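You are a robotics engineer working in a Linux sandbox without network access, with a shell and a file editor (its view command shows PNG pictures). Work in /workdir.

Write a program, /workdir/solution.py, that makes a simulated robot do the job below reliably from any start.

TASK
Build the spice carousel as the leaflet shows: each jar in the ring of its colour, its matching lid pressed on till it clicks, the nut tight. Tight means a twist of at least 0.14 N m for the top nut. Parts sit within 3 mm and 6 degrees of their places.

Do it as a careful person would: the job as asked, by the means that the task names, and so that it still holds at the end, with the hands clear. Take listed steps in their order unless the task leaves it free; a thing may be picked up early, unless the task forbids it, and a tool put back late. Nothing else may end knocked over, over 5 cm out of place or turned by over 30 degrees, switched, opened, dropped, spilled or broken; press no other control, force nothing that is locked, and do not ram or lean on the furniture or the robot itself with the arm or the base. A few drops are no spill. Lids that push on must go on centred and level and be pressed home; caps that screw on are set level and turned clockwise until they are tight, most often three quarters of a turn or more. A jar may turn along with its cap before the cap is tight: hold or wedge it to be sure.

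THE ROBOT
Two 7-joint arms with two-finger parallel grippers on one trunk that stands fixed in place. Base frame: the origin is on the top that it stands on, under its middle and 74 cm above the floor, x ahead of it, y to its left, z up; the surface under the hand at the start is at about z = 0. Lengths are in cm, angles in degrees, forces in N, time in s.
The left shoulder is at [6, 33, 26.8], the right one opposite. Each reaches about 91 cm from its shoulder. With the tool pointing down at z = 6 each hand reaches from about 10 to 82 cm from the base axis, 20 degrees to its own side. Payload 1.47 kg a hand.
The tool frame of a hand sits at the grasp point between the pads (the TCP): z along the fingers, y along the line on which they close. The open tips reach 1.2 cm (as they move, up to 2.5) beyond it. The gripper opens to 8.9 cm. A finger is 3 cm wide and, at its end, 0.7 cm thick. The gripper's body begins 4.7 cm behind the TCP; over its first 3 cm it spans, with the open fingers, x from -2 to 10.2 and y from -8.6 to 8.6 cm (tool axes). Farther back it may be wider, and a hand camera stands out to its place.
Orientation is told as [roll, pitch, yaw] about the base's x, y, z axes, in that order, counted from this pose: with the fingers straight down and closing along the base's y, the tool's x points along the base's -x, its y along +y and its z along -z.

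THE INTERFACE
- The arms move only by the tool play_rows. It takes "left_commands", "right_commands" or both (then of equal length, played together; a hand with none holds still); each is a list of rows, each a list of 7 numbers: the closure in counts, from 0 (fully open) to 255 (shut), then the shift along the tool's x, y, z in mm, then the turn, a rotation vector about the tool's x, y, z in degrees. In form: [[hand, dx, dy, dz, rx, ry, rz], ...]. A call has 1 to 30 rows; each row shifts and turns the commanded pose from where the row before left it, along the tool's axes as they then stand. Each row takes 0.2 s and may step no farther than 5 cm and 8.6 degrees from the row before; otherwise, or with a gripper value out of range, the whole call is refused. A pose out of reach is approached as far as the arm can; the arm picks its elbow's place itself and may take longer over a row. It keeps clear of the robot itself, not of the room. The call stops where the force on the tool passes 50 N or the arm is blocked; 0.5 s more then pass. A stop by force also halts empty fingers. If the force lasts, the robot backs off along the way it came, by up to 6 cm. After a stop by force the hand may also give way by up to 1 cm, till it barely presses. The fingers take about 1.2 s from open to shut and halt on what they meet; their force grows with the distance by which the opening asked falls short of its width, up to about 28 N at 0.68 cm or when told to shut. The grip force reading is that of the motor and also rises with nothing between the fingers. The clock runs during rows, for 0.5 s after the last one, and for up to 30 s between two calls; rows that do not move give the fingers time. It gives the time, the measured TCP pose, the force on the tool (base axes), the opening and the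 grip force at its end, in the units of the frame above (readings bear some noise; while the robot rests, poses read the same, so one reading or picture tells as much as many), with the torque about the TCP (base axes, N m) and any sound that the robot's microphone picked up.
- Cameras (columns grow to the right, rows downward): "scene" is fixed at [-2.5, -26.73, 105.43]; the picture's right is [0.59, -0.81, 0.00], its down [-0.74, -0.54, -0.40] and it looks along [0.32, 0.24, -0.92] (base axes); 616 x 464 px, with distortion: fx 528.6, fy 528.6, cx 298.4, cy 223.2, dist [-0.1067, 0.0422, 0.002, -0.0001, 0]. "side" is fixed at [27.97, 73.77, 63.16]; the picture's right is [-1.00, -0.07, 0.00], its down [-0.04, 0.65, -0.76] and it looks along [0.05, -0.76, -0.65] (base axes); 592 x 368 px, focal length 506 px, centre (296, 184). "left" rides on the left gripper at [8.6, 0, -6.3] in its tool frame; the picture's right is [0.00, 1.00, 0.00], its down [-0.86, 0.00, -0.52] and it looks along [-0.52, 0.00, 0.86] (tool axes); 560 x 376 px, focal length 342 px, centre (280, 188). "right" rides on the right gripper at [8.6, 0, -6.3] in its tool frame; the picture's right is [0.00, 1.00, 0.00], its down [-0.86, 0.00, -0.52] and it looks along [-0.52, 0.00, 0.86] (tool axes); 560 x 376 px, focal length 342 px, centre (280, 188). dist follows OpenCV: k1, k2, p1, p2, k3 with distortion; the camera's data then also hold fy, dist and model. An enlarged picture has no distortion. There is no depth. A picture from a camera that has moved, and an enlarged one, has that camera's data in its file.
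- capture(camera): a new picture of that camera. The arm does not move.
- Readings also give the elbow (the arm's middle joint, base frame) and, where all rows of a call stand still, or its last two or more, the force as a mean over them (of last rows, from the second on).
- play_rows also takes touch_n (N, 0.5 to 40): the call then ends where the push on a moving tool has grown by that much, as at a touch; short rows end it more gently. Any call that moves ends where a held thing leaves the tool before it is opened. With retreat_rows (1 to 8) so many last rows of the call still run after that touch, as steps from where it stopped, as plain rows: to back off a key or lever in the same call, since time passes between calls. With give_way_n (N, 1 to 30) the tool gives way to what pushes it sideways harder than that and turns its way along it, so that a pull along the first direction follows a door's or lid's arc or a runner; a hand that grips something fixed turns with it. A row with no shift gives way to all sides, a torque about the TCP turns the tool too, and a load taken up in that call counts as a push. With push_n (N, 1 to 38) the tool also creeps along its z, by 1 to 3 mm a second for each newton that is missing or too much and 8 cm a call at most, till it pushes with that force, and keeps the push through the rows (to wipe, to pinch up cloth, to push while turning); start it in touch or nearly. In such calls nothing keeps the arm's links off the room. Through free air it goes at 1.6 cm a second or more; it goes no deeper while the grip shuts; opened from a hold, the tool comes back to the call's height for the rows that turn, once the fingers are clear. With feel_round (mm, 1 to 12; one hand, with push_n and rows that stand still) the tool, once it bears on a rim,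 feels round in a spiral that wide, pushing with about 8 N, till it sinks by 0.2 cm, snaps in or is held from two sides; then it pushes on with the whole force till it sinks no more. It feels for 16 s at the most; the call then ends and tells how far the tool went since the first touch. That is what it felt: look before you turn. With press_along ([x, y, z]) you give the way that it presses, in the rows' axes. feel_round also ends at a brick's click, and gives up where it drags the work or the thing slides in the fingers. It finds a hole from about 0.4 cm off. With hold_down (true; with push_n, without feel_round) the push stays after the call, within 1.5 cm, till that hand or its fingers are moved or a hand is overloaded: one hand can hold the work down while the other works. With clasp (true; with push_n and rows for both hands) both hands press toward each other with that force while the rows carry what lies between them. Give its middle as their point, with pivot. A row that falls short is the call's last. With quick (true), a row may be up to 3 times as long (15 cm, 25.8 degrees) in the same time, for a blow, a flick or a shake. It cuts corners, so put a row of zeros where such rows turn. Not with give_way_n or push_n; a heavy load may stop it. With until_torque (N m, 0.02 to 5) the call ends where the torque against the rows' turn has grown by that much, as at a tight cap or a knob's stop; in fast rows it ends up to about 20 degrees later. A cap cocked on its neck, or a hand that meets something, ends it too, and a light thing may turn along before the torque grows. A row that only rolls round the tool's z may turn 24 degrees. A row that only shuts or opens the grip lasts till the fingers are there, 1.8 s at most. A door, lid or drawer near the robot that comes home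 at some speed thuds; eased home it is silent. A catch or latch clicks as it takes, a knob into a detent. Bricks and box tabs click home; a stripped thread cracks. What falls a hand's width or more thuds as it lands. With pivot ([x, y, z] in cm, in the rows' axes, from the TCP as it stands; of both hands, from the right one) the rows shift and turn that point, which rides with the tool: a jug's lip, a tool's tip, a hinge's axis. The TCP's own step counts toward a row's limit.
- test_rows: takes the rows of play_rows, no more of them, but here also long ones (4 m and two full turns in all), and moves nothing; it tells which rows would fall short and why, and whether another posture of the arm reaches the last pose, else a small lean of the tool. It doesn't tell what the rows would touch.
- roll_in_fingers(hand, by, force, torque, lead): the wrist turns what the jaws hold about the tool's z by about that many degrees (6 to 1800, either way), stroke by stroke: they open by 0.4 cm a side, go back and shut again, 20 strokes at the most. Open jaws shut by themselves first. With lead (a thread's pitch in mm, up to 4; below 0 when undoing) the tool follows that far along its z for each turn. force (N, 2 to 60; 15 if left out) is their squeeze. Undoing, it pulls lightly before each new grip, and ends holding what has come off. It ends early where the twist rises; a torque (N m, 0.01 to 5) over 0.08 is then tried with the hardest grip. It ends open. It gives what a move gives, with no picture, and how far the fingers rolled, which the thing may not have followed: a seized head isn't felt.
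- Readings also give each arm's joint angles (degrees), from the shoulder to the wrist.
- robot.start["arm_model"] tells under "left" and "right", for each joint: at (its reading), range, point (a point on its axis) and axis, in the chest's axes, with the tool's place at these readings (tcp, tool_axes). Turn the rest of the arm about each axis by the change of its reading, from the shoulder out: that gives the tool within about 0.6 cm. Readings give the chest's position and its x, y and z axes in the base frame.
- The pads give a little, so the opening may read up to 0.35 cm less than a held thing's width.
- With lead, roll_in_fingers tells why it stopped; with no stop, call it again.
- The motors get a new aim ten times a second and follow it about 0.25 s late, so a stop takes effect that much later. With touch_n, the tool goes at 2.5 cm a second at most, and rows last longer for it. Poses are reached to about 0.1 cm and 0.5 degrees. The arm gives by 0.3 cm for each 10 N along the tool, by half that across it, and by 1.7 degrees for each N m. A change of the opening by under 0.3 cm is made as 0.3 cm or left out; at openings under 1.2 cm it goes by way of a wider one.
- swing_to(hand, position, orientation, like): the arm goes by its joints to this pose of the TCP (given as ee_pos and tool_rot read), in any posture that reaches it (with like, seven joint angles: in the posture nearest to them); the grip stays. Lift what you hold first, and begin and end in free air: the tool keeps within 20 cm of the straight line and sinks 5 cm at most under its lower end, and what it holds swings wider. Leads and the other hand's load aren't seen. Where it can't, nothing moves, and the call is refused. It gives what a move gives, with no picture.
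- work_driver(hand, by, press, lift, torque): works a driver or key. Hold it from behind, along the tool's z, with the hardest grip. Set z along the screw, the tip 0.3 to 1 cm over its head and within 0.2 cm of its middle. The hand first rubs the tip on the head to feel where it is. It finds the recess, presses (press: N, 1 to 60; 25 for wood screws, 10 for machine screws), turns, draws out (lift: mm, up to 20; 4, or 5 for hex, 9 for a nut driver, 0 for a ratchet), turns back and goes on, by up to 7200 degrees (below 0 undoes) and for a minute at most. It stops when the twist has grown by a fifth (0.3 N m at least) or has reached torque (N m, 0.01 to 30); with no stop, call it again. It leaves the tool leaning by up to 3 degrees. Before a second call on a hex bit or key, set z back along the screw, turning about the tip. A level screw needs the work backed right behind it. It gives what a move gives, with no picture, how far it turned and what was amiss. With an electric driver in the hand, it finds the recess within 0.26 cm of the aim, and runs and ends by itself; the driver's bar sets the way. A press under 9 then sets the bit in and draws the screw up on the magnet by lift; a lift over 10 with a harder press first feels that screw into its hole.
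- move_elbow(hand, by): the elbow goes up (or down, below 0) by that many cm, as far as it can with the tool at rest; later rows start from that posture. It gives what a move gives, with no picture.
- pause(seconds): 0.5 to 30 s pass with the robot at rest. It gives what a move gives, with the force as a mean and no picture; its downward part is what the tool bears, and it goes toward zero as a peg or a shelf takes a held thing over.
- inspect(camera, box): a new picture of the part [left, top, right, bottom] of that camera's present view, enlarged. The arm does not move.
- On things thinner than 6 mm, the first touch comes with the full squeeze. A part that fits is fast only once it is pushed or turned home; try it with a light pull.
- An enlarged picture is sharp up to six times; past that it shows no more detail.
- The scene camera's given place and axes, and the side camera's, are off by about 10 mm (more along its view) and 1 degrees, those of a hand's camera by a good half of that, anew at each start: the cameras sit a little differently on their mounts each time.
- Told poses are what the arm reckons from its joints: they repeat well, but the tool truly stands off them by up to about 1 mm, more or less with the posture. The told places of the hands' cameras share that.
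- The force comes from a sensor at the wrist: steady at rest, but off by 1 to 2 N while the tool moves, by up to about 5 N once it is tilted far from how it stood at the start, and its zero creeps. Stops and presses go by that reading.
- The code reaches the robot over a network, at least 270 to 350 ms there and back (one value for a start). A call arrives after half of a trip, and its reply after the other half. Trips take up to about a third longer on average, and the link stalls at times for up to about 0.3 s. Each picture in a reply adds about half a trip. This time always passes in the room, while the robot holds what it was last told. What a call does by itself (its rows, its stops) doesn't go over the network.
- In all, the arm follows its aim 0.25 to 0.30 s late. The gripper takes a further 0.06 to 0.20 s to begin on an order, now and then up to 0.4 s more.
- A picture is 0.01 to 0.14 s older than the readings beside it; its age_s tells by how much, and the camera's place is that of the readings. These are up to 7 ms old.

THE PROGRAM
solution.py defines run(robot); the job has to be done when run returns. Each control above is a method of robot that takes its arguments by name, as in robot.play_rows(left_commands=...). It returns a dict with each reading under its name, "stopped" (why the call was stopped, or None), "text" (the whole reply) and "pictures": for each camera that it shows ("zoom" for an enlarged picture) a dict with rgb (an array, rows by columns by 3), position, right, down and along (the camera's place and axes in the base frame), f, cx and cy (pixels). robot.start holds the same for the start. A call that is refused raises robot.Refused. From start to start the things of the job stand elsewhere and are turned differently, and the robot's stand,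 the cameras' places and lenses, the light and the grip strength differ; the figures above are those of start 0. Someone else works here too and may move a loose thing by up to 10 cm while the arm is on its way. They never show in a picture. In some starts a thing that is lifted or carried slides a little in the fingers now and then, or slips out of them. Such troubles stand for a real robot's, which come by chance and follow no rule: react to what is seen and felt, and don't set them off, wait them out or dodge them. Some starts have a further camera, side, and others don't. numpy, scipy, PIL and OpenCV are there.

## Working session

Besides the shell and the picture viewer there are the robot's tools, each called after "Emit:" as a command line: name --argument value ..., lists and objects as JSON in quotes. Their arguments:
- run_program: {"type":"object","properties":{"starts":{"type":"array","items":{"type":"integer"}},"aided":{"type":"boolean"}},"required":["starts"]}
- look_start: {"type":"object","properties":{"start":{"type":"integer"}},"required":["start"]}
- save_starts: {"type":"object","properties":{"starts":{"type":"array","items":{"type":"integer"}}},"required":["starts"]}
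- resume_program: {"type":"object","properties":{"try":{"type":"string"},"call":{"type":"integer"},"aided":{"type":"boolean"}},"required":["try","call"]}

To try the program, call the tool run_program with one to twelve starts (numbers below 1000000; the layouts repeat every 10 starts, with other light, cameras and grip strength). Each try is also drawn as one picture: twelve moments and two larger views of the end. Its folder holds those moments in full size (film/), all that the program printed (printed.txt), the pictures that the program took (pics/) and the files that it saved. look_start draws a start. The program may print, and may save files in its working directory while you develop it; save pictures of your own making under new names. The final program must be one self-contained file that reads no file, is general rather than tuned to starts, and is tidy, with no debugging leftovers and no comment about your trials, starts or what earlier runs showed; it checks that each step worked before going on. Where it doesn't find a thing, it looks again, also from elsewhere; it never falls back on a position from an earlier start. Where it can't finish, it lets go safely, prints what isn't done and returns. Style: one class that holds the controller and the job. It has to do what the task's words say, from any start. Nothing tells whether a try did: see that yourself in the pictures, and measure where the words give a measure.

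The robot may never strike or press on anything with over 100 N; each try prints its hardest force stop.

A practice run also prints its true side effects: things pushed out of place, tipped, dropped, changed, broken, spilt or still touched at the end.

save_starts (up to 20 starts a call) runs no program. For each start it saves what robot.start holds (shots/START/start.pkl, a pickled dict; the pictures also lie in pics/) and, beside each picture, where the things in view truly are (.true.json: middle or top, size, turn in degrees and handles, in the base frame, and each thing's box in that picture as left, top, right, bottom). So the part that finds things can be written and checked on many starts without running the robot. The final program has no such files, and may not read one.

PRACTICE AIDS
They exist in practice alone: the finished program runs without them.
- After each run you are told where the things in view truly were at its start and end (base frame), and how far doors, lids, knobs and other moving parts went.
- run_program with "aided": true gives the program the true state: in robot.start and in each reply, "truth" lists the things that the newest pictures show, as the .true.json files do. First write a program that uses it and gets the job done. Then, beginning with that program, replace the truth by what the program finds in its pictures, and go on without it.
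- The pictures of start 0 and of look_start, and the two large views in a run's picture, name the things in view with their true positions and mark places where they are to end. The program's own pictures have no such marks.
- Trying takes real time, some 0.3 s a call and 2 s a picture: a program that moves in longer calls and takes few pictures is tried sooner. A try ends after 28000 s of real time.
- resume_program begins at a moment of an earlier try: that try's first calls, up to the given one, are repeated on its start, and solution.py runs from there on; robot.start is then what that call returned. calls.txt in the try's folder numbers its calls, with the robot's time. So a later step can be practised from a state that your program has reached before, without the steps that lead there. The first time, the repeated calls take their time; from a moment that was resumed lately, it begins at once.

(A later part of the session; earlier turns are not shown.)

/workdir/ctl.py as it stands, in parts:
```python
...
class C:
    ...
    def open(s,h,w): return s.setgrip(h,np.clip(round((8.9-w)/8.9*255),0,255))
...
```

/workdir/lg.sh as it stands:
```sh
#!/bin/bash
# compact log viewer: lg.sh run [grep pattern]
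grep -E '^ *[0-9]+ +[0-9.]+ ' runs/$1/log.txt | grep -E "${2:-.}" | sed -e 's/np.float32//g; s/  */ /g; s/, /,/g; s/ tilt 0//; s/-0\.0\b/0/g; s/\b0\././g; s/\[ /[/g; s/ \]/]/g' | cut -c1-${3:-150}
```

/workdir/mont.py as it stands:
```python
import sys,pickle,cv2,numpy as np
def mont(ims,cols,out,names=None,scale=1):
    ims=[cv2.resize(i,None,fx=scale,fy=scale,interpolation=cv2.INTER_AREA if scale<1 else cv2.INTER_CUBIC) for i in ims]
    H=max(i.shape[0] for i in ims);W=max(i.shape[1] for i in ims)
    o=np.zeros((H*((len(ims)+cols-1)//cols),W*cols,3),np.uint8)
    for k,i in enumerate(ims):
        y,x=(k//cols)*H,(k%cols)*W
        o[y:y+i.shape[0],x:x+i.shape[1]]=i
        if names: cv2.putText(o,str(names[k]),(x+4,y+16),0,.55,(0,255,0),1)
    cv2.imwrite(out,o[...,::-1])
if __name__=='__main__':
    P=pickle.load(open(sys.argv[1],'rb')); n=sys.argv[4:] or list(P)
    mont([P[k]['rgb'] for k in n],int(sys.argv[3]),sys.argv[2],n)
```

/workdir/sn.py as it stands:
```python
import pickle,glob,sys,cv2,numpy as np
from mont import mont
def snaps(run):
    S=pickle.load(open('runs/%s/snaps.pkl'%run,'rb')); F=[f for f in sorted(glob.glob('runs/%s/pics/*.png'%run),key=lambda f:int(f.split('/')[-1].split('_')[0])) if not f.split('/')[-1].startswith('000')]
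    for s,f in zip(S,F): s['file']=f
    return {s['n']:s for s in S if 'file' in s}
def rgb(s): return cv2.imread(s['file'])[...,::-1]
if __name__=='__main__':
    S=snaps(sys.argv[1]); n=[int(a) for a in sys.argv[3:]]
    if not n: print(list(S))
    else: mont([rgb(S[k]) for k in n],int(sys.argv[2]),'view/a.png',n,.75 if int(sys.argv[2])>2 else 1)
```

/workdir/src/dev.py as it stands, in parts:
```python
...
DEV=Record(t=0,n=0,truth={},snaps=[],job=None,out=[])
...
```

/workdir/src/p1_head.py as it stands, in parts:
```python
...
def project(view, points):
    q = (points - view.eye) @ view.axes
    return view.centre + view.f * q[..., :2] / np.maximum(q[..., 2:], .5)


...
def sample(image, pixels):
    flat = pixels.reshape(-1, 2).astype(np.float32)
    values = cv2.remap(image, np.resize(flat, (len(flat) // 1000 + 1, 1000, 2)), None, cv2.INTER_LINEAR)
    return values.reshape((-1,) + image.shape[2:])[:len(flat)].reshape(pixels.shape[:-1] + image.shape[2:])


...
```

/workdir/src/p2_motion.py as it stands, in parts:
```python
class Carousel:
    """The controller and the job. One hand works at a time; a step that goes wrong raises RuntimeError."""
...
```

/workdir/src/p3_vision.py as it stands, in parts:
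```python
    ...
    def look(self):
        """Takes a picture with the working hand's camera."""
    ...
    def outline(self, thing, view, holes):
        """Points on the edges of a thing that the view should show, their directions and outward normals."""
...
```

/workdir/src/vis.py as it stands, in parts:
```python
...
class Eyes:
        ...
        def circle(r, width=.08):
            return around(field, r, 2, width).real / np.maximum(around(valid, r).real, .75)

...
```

View /workdir/view/a.png

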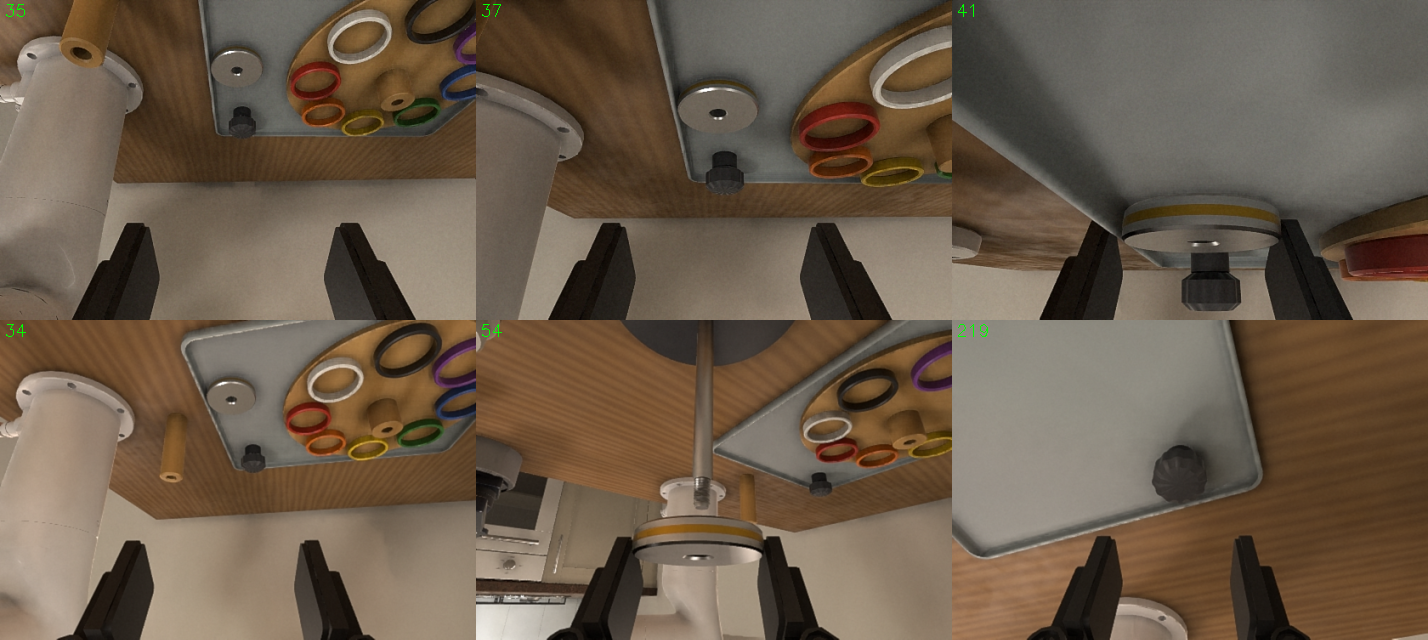

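View /workdir/view/b.png

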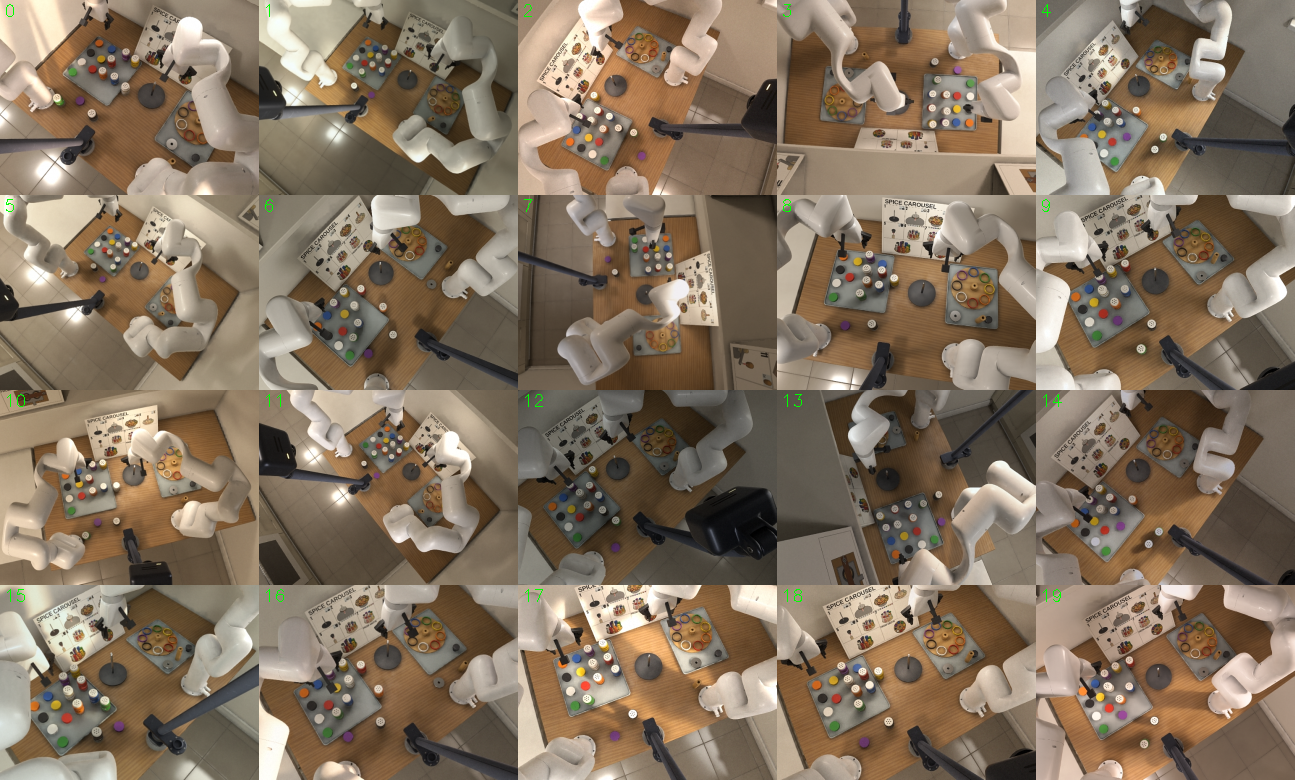

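```bash
cd /workdir && ./lg.sh 016_start2 'PICK|BRING|held|lower|feel|TROU|press|nut|carousel| jar .* m |>>' 125 | awk '$1>100' | grep -v 'sight' | sed 's/carousel turntable/car/; s/ sw [-.0-9]*//; s/ op [.0-9]*//' | head -64
```

```text
 103 194.7 car m .81 [35.98 -11.94 2.84] d [. .03 .02] lean [.0,.0] yaw -8.4 err [-.22,-.14,.04]
 104 194.7 PICK nut right .0 -216 [16.08 -47.97 .44]
 113 210.6 held nut m .69 off [-.2 .16 4.03] d [-.12 .16 .05] lean [1.5,-1.8] err [-.12,-.13,.04]
 115 212.4 BRING nut .0 -215 [35.99 -11.93 16.15]
 117 218.1 held nut m .85 off [-.18 .2 4.] d [.02 .04 -.03] lean [.8,-.9] err [-.16,-.13,.08] tilt 2
 117 218.1 car m .84 [36.05 -11.89 2.84] d [.07 .04 -.] lean [.0,.0] yaw -8.4 err [-.15,-.09,.04]
 119 220.2 held nut m .86 off [-.15 .23 4.03] d [.02 .02 .03] lean [-.4,-.1] err [-.18,-.22,.17] tilt 4
 119 220.2 car m .86 [36.05 -11.9 2.84] d [. -.01 -.] lean [.0,.0] yaw -8.4 err [-.15,-.1,.04]
 122 225.4 lower True [36.04 -11.87 16.64] [-.7 -.1 -.3]
 123 243.1 >> ['the right tool went since the first touch: [-.04,-.11,-.03]']
 123 243.1 feel [35.98 -12.05 16.14] 2,140.0,-2.1,57.8,72.4]
 124 244.4 lower True [35.98 -12.07 16.14] [2.1 1.4 -.2]
 125 300.3 >> ['fingers rolled: 720.0','strokes: 6']
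 126 358.2 >> ['fingers rolled: 720.0','strokes: 6']
 127 422.0 >> ['fingers rolled: 673.0','strokes: 7','stopped: the twist at the wrist rose to the torque asked for']
 127 422.0 nut 2113.0 [36.14 -11.82 19. 1.9 2.9 -209.3]
 129 423.7 car m .84 [36.02 -12.03 2.83] d [-.03 -.13 -.01] lean [.0,.0] yaw -8.2 err [-.08,-.13,.03]
 131 429.0 PICK red jar left .0 40 [36.57 7.14 .28]
 140 444.6 held red jar m .96 off [-.08 -.03 7.85] d [-.05 -.03 .01] lean [-.5,-.4] err [.13,.02,-.08]
 142 446.4 BRING red jar .0 41 [27.8 -10.85 3.6]
 144 450.3 held red jar m .98 off [-.09 -.05 7.82] d [-.01 -.02 -.04] lean [-.3,.3] err [.13,-.02,-.12] tilt 1
 144 450.3 car m .88 [36.21 -11.94 2.74] d [.19 .09 -.09] lean [0,.0] yaw -7.9 err [.11,-.04,-.06]
 146 455.2 held red jar m .98 off [-.09 -.05 7.83] d [. .01 .01] lean [-.1,-.2] err [.13,.01,-.08]
 146 455.2 car m .92 [36.22 -11.92 2.7] d [.01 .02 -.04] lean [0,0] yaw -7.9 err [.12,-.02,-.1]
 149 462.6 lower True [28.06 -10.82 3.46] [.2 .2 1.9]
 152 465.4 car m .90 [36.24 -11.92 2.72] d [.02 . .03] lean [-.1,.2] yaw -7.1 err [.04,-.01,-.08]
 153 465.4 PICK orange jar left .0 42 [28.98 14.75 .28]
 162 479.1 held orange jar m .97 off [-. -.04 7.86] d [-.04 -.04 -.03] lean [-.4,-.3] err [.15,.04,-.09]
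 164 480.8 BRING orange jar .0 65 [29.69 -17.02 3.6]
 166 485.4 held orange jar m .99 off [.03 -.04 7.83] d [.03 . -.03] lean [-.2,0] err [.07,.03,-.16]
 166 485.4 car m .89 [36.25 -11.96 2.74] d [.01 -.04 .02] lean [.0,-.1] yaw -6.9 err [.05,-.07,-.06]
 168 490.2 held orange jar m .99 off [.02 -.06 7.82] d [-.01 -.02 -.01] lean [.2,.1] err [.11,.04,-.1] tilt 1
 168 490.2 car m .93 [36.26 -11.93 2.69] d [.01 .04 -.06] lean [-.1,-.1] yaw -7.0 err [.06,-.03,-.11]
 171 497.6 lower False [29.75 -17.15 3.41] [-.3 1.1 4.4]
 172 498.6 lower False [29.81 -17.31 3.34] [-.5 1. 7.9]
 173 499.7 lower False [29.78 -17.43 3.27] [-.6 1.1 10.4]
 174 500.8 lower False [29.81 -17.49 3.28] [-1. 1. 12.2]
 175 501.9 lower False [29.85 -17.54 3.27] [-1.8 2.1 15.]
 176 503.0 lower False [29.87 -17.58 3.26] [-1.3 1.4 16.2]
 177 504.1 lower False [29.89 -17.63 3.24] [-1.8 3. 19.5]
 178 505.1 lower False [29.94 -17.68 3.24] [-1.9 3.3 21.]
 178 505.1 TROUBLE the orange jar would not go into its place
 181 509.9 held orange jar m .99 off [-.21 -.04 7.85] d [-.23 .02 .02] lean [-.5,-3.1] err [.13,.03,-.08] tilt
 186 520.2 PICK orange jar left .0 67 [29.01 14.71 .26]
 195 532.6 held orange jar m .98 off [-.08 -.07 7.83] d [-.07 -.07 -.] lean [-.3,-.4] err [.07,.02,-.08]
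 197 534.4 BRING orange jar .0 65 [29.72 -17.04 3.6]
 199 539.2 held orange jar m .99 off [.01 -.01 7.79] d [.08 .06 -.04] lean [0,.4] err [.12,-.03,-.08] tilt 1
 199 539.2 car m .89 [36.21 -12. 2.75] d [-.05 -.08 .06] lean [.0,-.1] yaw -8.6 err [.01,-.1,-.05]
 201 544.1 held orange jar m .99 off [-.05 -.07 7.8] d [-.05 -.05 .01] lean [.3,-.1] err [.08,-.02,-.15] tilt 
 201 544.1 car m .92 [36.23 -11.96 2.68] d [.01 .05 -.07] lean [-.1,-.1] yaw -8.7 err [.02,-.06,-.12]
 204 551.6 lower True [29.55 -16.92 3.39] [-.6 -.1 1.7]
 207 554.6 car m .86 [36.22 -11.96 2.77] d [-. -. .08] lean [-.3,-.1] yaw -8.1 err [.01,-.06,-.03]
 208 554.6 PICK yellow jar left .0 73 [42.97 .26 -.1]
 217 568.1 held yellow jar m .99 off [-.05 -.04 7.83] d [-.04 -.04 -.] lean [0,-.5] err [.04,.05,-.09]
 219 569.9 BRING yellow jar .0 124 [35.04 -20.18 3.6]
 221 574.5 held yellow jar m .98 off [.05 -.05 7.81] d [.1 -.01 -.03] lean [.0,-.1] err [.15,-.02,-.12]
 221 574.5 car m .87 [36.32 -11.98 2.74] d [.1 -.02 -.02] lean [.0,-.1] yaw -7.9 err [.12,-.08,-.06]
 223 579.4 held yellow jar m .99 off [.04 -.09 7.81] d [-.01 -.04 .01] lean [.1,-.1] err [.04,-.04,-.08]
 223 579.4 car m .92 [36.31 -11.96 2.72] d [-.01 .02 -.02] lean [0,-.1] yaw -8.0 err [.11,-.06,-.08]
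 226 586.5 lower True [35.19 -20.21 3.44] [. .8 1.1]
 229 589.4 car m .83 [36.29 -11.97 2.85] d [-.02 -.01 .13] lean [-.9,-.7] yaw -7.2 err [.16,-.09,-.05]
 230 589.4 PICK green jar left .0 126 [12.95 9.21 -.17]
 239 605.6 held green jar m .99 off [-.2 -.1 7.85] d [-.15 -.1 .07] lean [.4,-.3] err [.09,.09,-.05]
 241 607.4 BRING green jar .0 169 [41.35 -18.55 3.6]
```

```bash
cd /workdir && ./lg.sh 016_start2 'PICK|BRING|held|lower|feel|TROU|press|carousel| jar .* m |>>|test' 135 | grep -v 'sight' | sed 's/carousel turntable/car/; s/ sw [-.0-9]*//; s/ op [.0-9]*//' | awk '/PICK red lid/{f=1} f' | head -44; ./lg.sh 016_start2 'press|purple lid|test' 200 | tail -32 | head -12; awk '$1==37' runs/016_start0/moves.txt | cut -c1-120
```

```text
 363 832.2 PICK red lid left .0 145 [28.98 22.37 .3]
 372 848.5 held red lid m 1.00 off [-.04 -.12 2.63] d [-.05 -.12 .12] lean [.0,.1] err [.13,.03,-.04]
 374 850.2 BRING red lid .0 112 [28.06 -10.65 10.8]
 376 855.4 held red lid m 1.00 off [-.11 -.11 2.69] d [-.08 .01 .06] lean [.2,.6] err [.1,-.14,-.04]
 376 855.4 car m .74 [36.2 -12. 2.72] d [-.08 -.1 -.11] lean [-.1,.0] yaw -8.5 err [.1,-.1,-.08]
 378 859.0 held red lid m 1.00 off [-.08 -.13 2.6] d [.03 -.03 -.09] lean [.2,-.2] err [.13,-.07,-.04] tilt 1
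 378 859.0 car m .72 [36.2 -11.98 2.71] d [-.01 .02 -.01] lean [-.1,0] yaw -8.6 err [.09,-.08,-.09]
 378 859.0 jar red jar m .94 [27.94 -10.71 3.55] d [-.05 .03 .05] lean [.2,-.3] yaw -29.6 err [.15,-.04,-.03]
 381 867.1 lower True [27.99 -10.81 10.72] [-.1 . 1.1]
 382 870.4 >> ['heard: snap']
 382 870.4 press True [27.92 -11.37 9.75] [-6.6 1.7 26.2]
 385 874.3 car m .72 [36.32 -11.91 2.73] d [.12 .07 .01] lean [-.2,.0] yaw -5.5 err [.11,-.01,-.07]
 386 874.3 PICK orange lid left .0 15 [44.2 29.99 .31]
 396 894.0 held orange lid m 1.00 off [.1 .01 3.2] d [.06 .01 -.1] lean [-.1,.0] err [.03,.02,-.07]
 398 895.8 BRING orange lid .0 100 [29.89 -17.19 10.8]
 400 902.0 held orange lid m 1.00 off [.13 -.07 3.22] d [.03 -.08 .02] lean [-.1,-.2] err [.1,-.01,-.07]
 400 902.0 car m .77 [36.26 -11.97 2.83] d [-.06 -.06 .1] lean [-.1,.0] yaw -5.3 err [.06,-.07,.03]
 402 905.4 held orange lid m 1.00 off [.19 -.12 3.18] d [.06 -.05 -.05] lean [.3,.6] err [.11,-.08,-.13] tilt 1
 402 905.4 car m .79 [36.26 -11.99 2.82] d [-. -.01 -.] lean [0,.0] yaw -5.3 err [.06,-.09,.02]
 402 905.4 jar orange jar m .91 [29.83 -17.24 3.61] d [-.05 .05 -.02] lean [.1,-.2] yaw -4.7 err [.14,-.06,.03]
 405 913.0 lower False [29.75 -17.36 10.6] [-.8 .3 3.7]
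 406 914.0 lower False [29.79 -17.41 10.49] [-1. -.7 5.7]
 407 915.1 lower False [29.8 -17.41 10.46] [-1.1 -.7 8.2]
 408 916.2 lower False [29.82 -17.48 10.44] [-1.5 . 9.9]
 409 917.3 lower False [29.83 -17.59 10.43] [-1.2 .1 11.1]
 410 918.4 lower False [29.85 -17.63 10.41] [-1.3 .5 13.5]
 411 919.4 lower False [29.86 -17.65 10.41] [-1.3 -.2 13.4]
 412 920.5 lower False [29.87 -17.68 10.4] [-1.4 .5 16.4]
 412 920.5 TROUBLE the orange lid would not go into its place
 415 926.8 held orange lid m 1.00 off [.06 .02 3.1] d [-.13 .14 -.08] lean [-.2,-1.0] err [.06,-.05,.0] tilt 2
 420 937.3 PICK orange lid left .0 15 [44.14 29.99 .41]
 429 950.7 held orange lid m 1.00 off [.12 .04 2.61] d [.16 .04 -.11] lean [-.1,.0] err [.06,.07,-.08]
 431 952.5 BRING orange lid .0 100 [29.84 -17.27 10.8]
 433 958.9 held orange lid m .96 off [.17 -.13 2.59] d [.04 -.17 -.02] lean [.0,-.6] err [.14,-.03,-.1]
 433 958.9 car m .74 [36.29 -11.93 2.81] d [.02 .06 -.01] lean [.1,.1] yaw -4.2 err [.09,-.13,.01]
 435 962.3 held orange lid m .96 off [.29 -.1 2.53] d [.12 .03 -.05] lean [.4,.6] err [.13,-.16,-.09] tilt 1
 435 962.3 car m .71 [36.27 -11.96 2.8] d [-.01 -.03 -.01] lean [.1,.1] yaw -4.3 err [.08,-.16,.0]
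 435 962.3 jar orange jar m .92 [29.96 -17.27 3.6] d [-.03 .1 -.02] lean [.2,-.1] yaw -3.3 err [.07,-.08,.03]
 438 970.2 lower True [29.98 -17.34 10.71] [.4 -.3 1.8]
 439 973.5 >> ['heard: snap']
 439 973.5 press True [30.19 -18.05 10.32] [-1.6 1.7 25.3]
 442 977.5 car m .78 [36.25 -11.91 2.78] d [-.02 .05 -.02] lean [.1,.0] yaw -.7 err [.06,-.11,-.02]
 443 977.5 PICK yellow lid left .0 106 [35.5 22.96 .33]
 452 993.9 held yellow lid m 1.00 off [.01 -.07 2.55] d [. -.07 -.03] lean [.0,-.1] err [.04,-.05,-.04]
 588 1180.1 test: right hand would fall short: row 7,8,9 (row 7: the arm would meet the other arm; short by 4.0 cm and 3.0 degrees; no clear posture reaches the last pose from here; it does with the t
 589 1180.1 test: right hand would fall short: row 6,7,8 (row 6: the arm would meet the other arm; short by 7.8 cm and 5.0 degrees; no clear posture reaches the last pose from here; it does with the t
 590 1180.1 test: right hand would fall short: row 7,8,9 (row 7: the arm would meet the other arm; short by 5.6 cm and 6.0 degrees; no clear posture reaches the last pose from here; it does with the t
 591 1180.1 test: right hand would fall short: row 6,7,8 (row 6: the arm would meet the robot's body; short by 5.1 cm and 5.0 degrees; no clear posture reaches the last pose from here; it does with th
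 592 1180.1 test: right hand would fall short: row 7,8,9 (row 7: the arm would meet the robot's body; short by 5.3 cm and 5.0 degrees; no clear posture reaches the last pose from here; it does with th
 593 1180.1 test: right hand would fall short: row 6,7,8 (row 6: the arm would meet the other arm; short by 6.9 cm and 4.0 degrees; no clear posture reaches the last pose from here; it does with the t
 594 1180.1 test: right hand would fall short: row 6,7,8 (row 6: the arm would meet the other arm; short by 6.5 cm and 3.0 degrees; no clear posture reaches the last pose from here; it does with the t
 595 1180.1 test: right hand would fall short: row 8,9,10 (row 8: the arm would meet the other arm; short by 6.7 cm and 8.0 degrees; no clear posture reaches the last pose from here; it does with the 
 596 1180.1 test: right hand would fall short: row 6,7,8 (row 6: the arm would meet the other arm; short by 8.3 cm and 3.0 degrees; no clear posture reaches the last pose from here; it does with the t
 597 1180.1 test: right hand would fall short: row 6,7,8 (row 6: the arm would meet the other arm; short by 6.5 cm and 5.0 degrees; no clear posture reaches the last pose from here; it does with the t
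 598 1180.1 test: right hand would fall short: row 7,8,9 (row 7: the arm would meet the other arm; short by 4.4 cm and 4.0 degrees; no clear posture reaches the last pose from here; it does with the t
 599 1180.1 test: right hand would fall short: row 6,7,8 (row 6: the arm would meet the other arm; short by 8.3 cm and 2.0 degrees; no clear posture reaches the last pose from here; it does with the t
  37   75.8 play_rows right 24 {'touch_n': 4} [24.96, -32.5, 3.69] [0.1, -34.2, -101.2] F [-1.2, 0.0, 1.3] T [0.04, -0.1
```

```bash
cd /workdir && cat > off.py <<'E'
# offline replay helpers
import pickle,time,build,copy
from sn import snaps,rgb
from mont import mont
exec(build.src); exec(open('src/dev.py').read().split('class Spy')[0])
def log(*a): print(*a)
def job_at(s,things=None,mount=None):
    j=Carousel(Record(start=s['state'])); j.hand=s['hand']; j.things=copy.deepcopy(s['things'] if things is None else things); j.mount=dict(mount or s['mount']); j.rings=s['rings']; DEV.truth=s['truth']
    return j
def view_at(j,s):
    j.hand=s['hand']; j.state=s['state']; j.robot=Record(capture=lambda camera:{'pictures':{camera:dict(s['pic'],rgb=rgb(s))}}); DEV.truth=s['truth']
    return j.look()
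def surveyed(run):
    S=snaps(run); L=list(S.values()); j=job_at(L[14]); j.overviews=[view_at(j,s) for s in L[:14]]; return j,S
def show(v): return (cv2.cvtColor(v.lab,cv2.COLOR_Lab2RGB)*255).clip(0,255).astype(np.uint8)
def overlay(j,v,things,zoom=2,box=None):
    im=cv2.resize(show(v),None,fx=zoom,fy=zoom,interpolation=cv2.INTER_CUBIC)
    for t in things:
        for u in project(v,t.pos+j.outline(t,v,True)[0]@t.rot.T): cv2.circle(im,tuple(np.round((u+.5)*zoom-.5).astype(int)),1,(0,255,255),-1)
    return im if box is None else im[box[1]*zoom:box[3]*zoom,box[0]*zoom:box[2]*zoom]
E
cat > t7.py <<'E'
from off import *
ims=[]
for run in ('016_start0','016_start2','016_start13'):
    j,S=surveyed(run)
    xs,ys=np.arange(75,-12,-.2),np.arange(70,-75,-.2); P=np.stack(np.broadcast_arrays(xs[:,None],ys[None],0.),-1); A=[]
    for v in j.overviews:
        px=project(v,P); l=sample(v.lab,px); l[(sample(v.clear,px)<.9)|(((P-v.eye)@v.axes)[...,2]<1)]=np.nan; A.append(l)
    m=np.nan_to_num(np.nanmedian(A,0)).astype(np.float32); im=(cv2.cvtColor(m,cv2.COLOR_Lab2RGB)*330).clip(0,255).astype(np.uint8)
    for x in range(-10,75,10): cv2.putText(im,'%d'%x,(0,int((75-x)*5)+4),0,.4,(0,255,0)); im[int((75-x)*5),::6]=(0,255,0)
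    for y in range(-70,71,10): cv2.putText(im,'%d'%y,(int((70-y)*5)-8,430),0,.4,(0,255,0)); im[::6,min(int((70-y)*5),724)]=(0,255,0)
    ims.append(im)
sat=np.hypot(m[...,1],m[...,2])/(m[...,0]+10); ims.append(np.repeat((sat*400).clip(0,255).astype(np.uint8)[...,None],3,2))
mont(ims,2,'view/a.png')
E
python3 t7.py 2>&1 | grep -v -i warn
```

```text
  m=np.nan_to_num(np.nanmedian(A,0)).astype(np.float32); im=(cv2.cvtColor(m,cv2.COLOR_Lab2RGB)*330).clip(0,255).astype(np.uint8)
```

View /workdir/view/a.png

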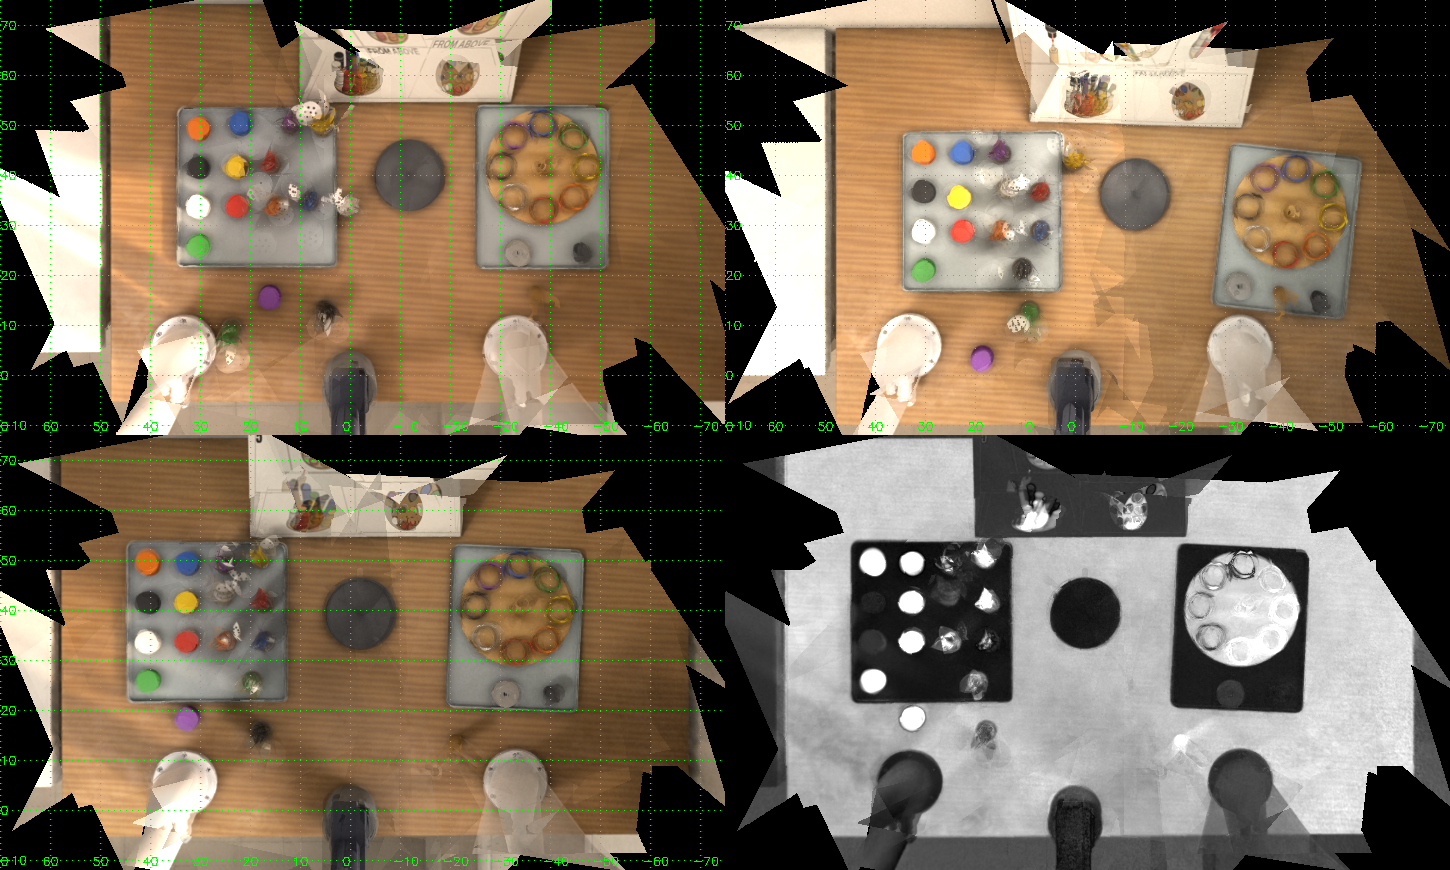

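```bash
cd /workdir; ls; wc -l src/*.py; cat build.py; cat src/p1_head.py
```

```text
build.py
cov.py
ctl.py
geo.py
k0.npy
lg.sh
m1.py
m2.py
mont.py
off.py
pics
pr.sh
runs
shots
sn.py
solution.py
src
start0
t1.py
t2.py
t3.py
t4.py
t5.py
t6.py
t7.py
view
   49 src/collect.py
   52 src/dev.py
  184 src/p1_head.py
  189 src/p2_motion.py
  295 src/p3_vision.py
  327 src/p4_job.py
  133 src/vis.py
 1229 total
import sys,re
src=''.join(open('/workdir/src/%s.py'%p).read() for p in('p1_head','p2_motion','p3_vision','p4_job'))
if __name__=='__main__':
    if 'final' in sys.argv: src=''.join(l for l in src.splitlines(True) if not l.rstrip().endswith('#D'))
    else: src+=open('/workdir/src/dev.py').read()+''.join(open(f).read() for f in sys.argv[1:])
    compile(src,'solution.py','exec'); open('/workdir/solution.py','w').write(src); print(len(src.splitlines()),'lines')
"""Builds the spice carousel in the leaflet's order: washer, turntable, sleeve, nut, jars, lids.

Lengths are in cm and angles in degrees. A pose is [x, y, z, roll, tilt, yaw] of a TCP in the base frame;
a thing's pos is the middle of its underside. Everything is found with the two hand cameras.
"""
from itertools import product
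from types import SimpleNamespace as Record

import cv2
import numpy as np
from scipy.ndimage import maximum_filter
from scipy.optimize import linear_sum_assignment
from scipy.spatial.transform import Rotation

# The robot.
SIDE = {'left': 1, 'right': -1}
OTHER = {'left': 'right', 'right': 'left'}
SHOULDER = {'left': np.array([6., 33., 26.8]), 'right': np.array([6., -33., 26.8])}
LENS, GAZE = np.array([8.6, 0., -6.3]), np.array([-.516, 0., .857])
WIDEST = 8.88
STANDS = [(6., y, r, 0., top) for y in (-33., 33.) for r, top in ((6.4, 1.2), (4.8, 22.))] + [(0., 0., 6.2, 0., 100.)]
UP = np.array([0., 0., 1.])
CRUISE = 22.5
PARK = {'left': np.array([20., 55., 30., 0., 0., 60.]), 'right': np.array([30., -55., 30., 0., 0., -120.])}
# Looks over the table: place looked at, distance, yaw and tilt.
SURVEY = {
    'left': [((32, 28), 46, 15, 20), ((27, 7), 46, 70, 20), ((14, 8), 46, 120, 10), ((16, 18), 44, 170, 10),
             ((31, 24), 46, 215, 20), ((37, 14), 34, 160, 0), ((38, 28), 46, 110, 20)],
    'right': [((36, -15), 44, -5, 20), ((28, -32), 46, -90, 20), ((18, -14), 46, -130, 10), ((21, -36), 42, -180, 10),
              ((32, -30), 44, -260, 15), ((38, -38), 33, -170, 0), ((37, -12), 34, -90, 5)],
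}

# The parts. solids: (radius, bottom, top). rims: circles that show as edges, (radius, height, side), where
# side 1 is the half that faces the camera, -1 the other half and 0 both. face: the circle that is searched for.
SHAPES = {
    'foot': Record(solids=[(7., 0., 1.14), (.5, 1.8, 15.3), (.4, 15.3, 16.7)], face=(7., 1.14),
                   rims=[(7., 1.14, -1), (7., .29, 1)]),
    'washer': Record(solids=[(2.7, 0., 1.)], face=(2.66, .96), rims=[(2.63, .96, -1), (.56, .88, 0), (2.7, .12, 1)]),
    'turntable': Record(solids=[(11.2, 0., .8), (1.6, .8, 4.)], face=(2.42, 1.8),
                        rims=[(11.16, .72, -1), (1.57, 3.87, 0), (.54, 3.92, 0)]),
    'ring': Record(solids=[], rims=[(2.61, 1.8, -1), (2.56, .8, 1), (2.24, 1.8, 1), (2.3, .8, -1)]),
    'sleeve': Record(solids=[(1.3, 0., 8.45)], face=(1.28, 8.35), rims=[(1.28, 8.3, 0), (.54, 8.3, 0), (1.3, 0., 1)]),
    'nut': Record(solids=[(1.2, 0., 1.8), (1.72, 1.8, 3.3)], face=(1.72, 2.9),
                  rims=[(1.72, 3.1, -1), (1.7, 1.9, 1), (1.2, 0., 1)]),
    'jar': Record(solids=[(2.15, 0., 6.1), (2.05, 6.1, 6.9), (1.86, 6.9, 8.05)], face=(1.84, 8.),
                  rims=[(1.86, 7.94, -1), (1.91, 6.93, 1), (2.15, 6.14, 1), (2.15, 5., 1), (2.15, 2.26, 1)]),
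    'hole': Record(solids=[], rims=[(.18, 8.05, 0)]),
    'lid': Record(solids=[(2.25, 0., 1.6)], face=(2.23, 1.55), rims=[(2.22, 1.49, -1), (2.19, 0., 1)]),
}
# How they are held: width between the pads, opening round it, height of the TCP over the underside, depth down the
# fingers at which the thing's axis crosses them, tilts of the tool and top speed (cm a row). The long rod has to
# pass beside the gripper, so the washer and the turntable are held aslant.
GRIPS = {
    'washer': Record(width=5.35, opening=6.4, height=2.77, lead=.9, tilts=(-34,), step=3.),
    'turntable': Record(width=3.15, opening=4.6, height=4.05, lead=1.84, tilts=(-33,), step=1.6),
    'sleeve': Record(width=2.55, opening=4., height=8.2, lead=1.17, tilts=(0, -20, -33), step=3.),
    'nut': Record(width=3.5, opening=5., height=4., lead=1.2, tilts=(0, -20, -33), step=3.),
    'jar': Record(width=4.23, opening=5.4, height=7.8, lead=1.2, tilts=(0, -20, -33), step=3.),
    'lid': Record(width=4.48, opening=5.8, height=2.6, lead=.9, tilts=(0, -20, -33), step=3.),
}
# Where they go, as heights of the underside: for a last look, where it meets its guide, where it comes to rest, and home.
SEATS = {
    'foot': Record(home=0.),
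    'washer': Record(peek=18., entry=16.7, rest=1.8, home=1.8),
    'turntable': Record(peek=18., entry=16.7, rest=2.8, home=2.8),
    'sleeve': Record(peek=18., entry=16.7, rest=6.8, home=6.8),
    'nut': Record(peek=18., entry=16.7, rest=16.15, home=15.36),
    'jar': Record(peek=6.6, entry=4.6, rest=3.6, home=3.6),
    'lid': Record(peek=15.4, entry=11.65, rest=10.8, home=10.6),
}
RING_PITCH, HOLE_PITCH = 8.3, .87
KINDS = ('turntable', 'foot', 'jar', 'nut', 'sleeve', 'washer', 'lid')  # the most telling first
# Hue, saturation and lightness (Lab) of the eight colours.
COLOURS = {'red': (37, 1., 45), 'orange': (56, .9, 55), 'yellow': (86, .75, 68), 'green': (134, .7, 45),
           'blue': (281, .55, 35), 'purple': (324, .7, 35), 'black': (70, .15, 28), 'white': (80, .15, 65)}
GRID = .1
FLOOR = .25  # Things stand on the table or on a tray, 0.4 above it.


def wrap(angle, period=360.):
    return (angle + period / 2) % period - period / 2


def unit(degrees):
    """Level unit vectors at these bearings."""
    a = np.radians(degrees)
    return np.stack([np.cos(a), np.sin(a), 0 * a], -1)


def turn(vector):
    return Rotation.from_rotvec(vector, degrees=True).as_matrix()


def ramp(value, zero, one):
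    return np.clip((value - zero) / (one - zero), 0, 1)


def apart(a, b):
    """Distance as seen from above."""
    return np.linalg.norm(np.asarray(a)[..., :2] - np.asarray(b)[..., :2], axis=-1)


def bearing(origin, point):
    return np.degrees(np.arctan2(point[..., 1] - origin[1], point[..., 0] - origin[0]))


def axes_of(pose):
    return Rotation.from_euler('xyz', pose[..., 3:], degrees=True).as_matrix() @ np.diag([-1., 1., -1.])


def tip_depth(opening):
    """How far the fingertips reach beyond the TCP."""
    return np.sqrt(5.5 ** 2 - (opening / 2 - .9) ** 2) - 2.99


def gripper_points(opening):
    """Points all over the gripper, in the tool's axes."""
    half, tip = opening / 2, tip_depth(opening)
    boxes = [((-1.5, half, tip - 4), (1.5, half + .7, tip)), ((-.8, half, tip - 4.4), (.8, half + 1.4, tip - .5)),
             ((-1.3, half, tip - 6), (1.3, half + 3, tip - 4.4)), ((-1.3, half, -7.5), (1.3, half + 4.7, -4.2)),
             ((-2, 0, -9), (2, 5.3, -4.7)), ((-3.4, 0, -15), (3.4, 5.3, -9)), ((-5.3, 0, -12), (-2.5, 2.5, -8.3)),
             ((7.6, 0, -9.4), (11.2, 1.6, -5.7)), ((3.5, 0, -12), (8, 1.2, -8.5))]
    points = [p for low, high in boxes for p in product(*(np.linspace(a, b, int((b - a) / 1.6) + 2) for a, b in zip(low, high)))]
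    return np.vstack([points, np.multiply(points, [1, -1, 1])])


def backed(pose, height):
    """A pose drawn back along the fingers till the TCP is at a height."""
    along = axes_of(pose)[:, 2]
    return pose + np.r_[along * (height - pose[2]) / along[2], 0, 0, 0]


def grasp_pose(kind, pos, tilt, yaw):
    """The pose that holds a thing standing at pos."""
    grip, sin, cos = GRIPS[kind], abs(np.sin(np.radians(tilt))), np.cos(np.radians(tilt))
    height = max(grip.height, tip_depth(grip.width) * cos + 1.5 * sin + .1)
    return np.r_[pos + height * UP - grip.lead * sin * unit(yaw), 0, tilt, yaw]


def viewpoint(target, distance, yaw, tilt):
    """The pose whose camera looks at a place on the table."""
    pose = np.array([*target[:2], 0., 0., tilt, yaw])
    return pose - np.r_[axes_of(pose) @ (LENS + distance * GAZE), 0, 0, 0]


def project(view, points):
    q = (points - view.eye) @ view.axes
    return view.centre + view.f * q[..., :2] / np.maximum(q[..., 2:], .5)


def cast(view, pixel, height):
    """Where the ray through a pixel meets a level plane."""
    ray = view.axes @ np.r_[(pixel - view.centre) / view.f, 1.]
    return view.eye + ray * (height - view.eye[2]) / min(ray[2], -.01)


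def sample(image, pixels):
    flat = pixels.reshape(-1, 2).astype(np.float32)
    values = cv2.remap(image, np.resize(flat, (len(flat) // 1000 + 1, 1000, 2)), None, cv2.INTER_LINEAR)
    return values.reshape((-1,) + image.shape[2:])[:len(flat)].reshape(pixels.shape[:-1] + image.shape[2:])


def hidden(points, eye, cylinders):
    """Which points the upright cylinders (x, y, radius, bottom, top) hide from the eye."""
    c = np.reshape(cylinders, (1, -1, 5))
    ray = (eye - points)[:, None]
    rise = np.where(abs(ray[..., 2]) < 1e-6, 1e-6, ray[..., 2])
    first, last = np.sort([(c[..., 3] + .1 - points[:, 2:]) / rise, (c[..., 4] - .1 - points[:, 2:]) / rise], 0).clip(0, 1)
    off = c[..., :2] - points[:, None, :2]
    t = ((off * ray[..., :2]).sum(-1) / ((ray[..., :2] ** 2).sum(-1) + 1e-9)).clip(first, last)
    return ((last > first) & (apart(t[..., None] * ray, off) < c[..., 2] - .1)).any(1)


def colour_gap(lab, colour):
    """How unlike a named colour Lab values are; below 1 is a match."""
    hue, saturation, lightness = COLOURS[colour]
    seen = np.hypot(lab[..., 1], lab[..., 2]) / (lab[..., 0] + 10)
    if saturation < .3:
        beyond = (lab[..., 0] - lightness) * (1 if colour == 'black' else -1)
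        return np.hypot(np.maximum(seen - saturation, 0) / .3, np.maximum(beyond, 0) / 30)
    off = wrap(np.degrees(np.arctan2(lab[..., 2], lab[..., 1])) - hue)
    return np.hypot(off / 22, np.maximum(saturation - seen, 0) / (.65 * saturation))
```

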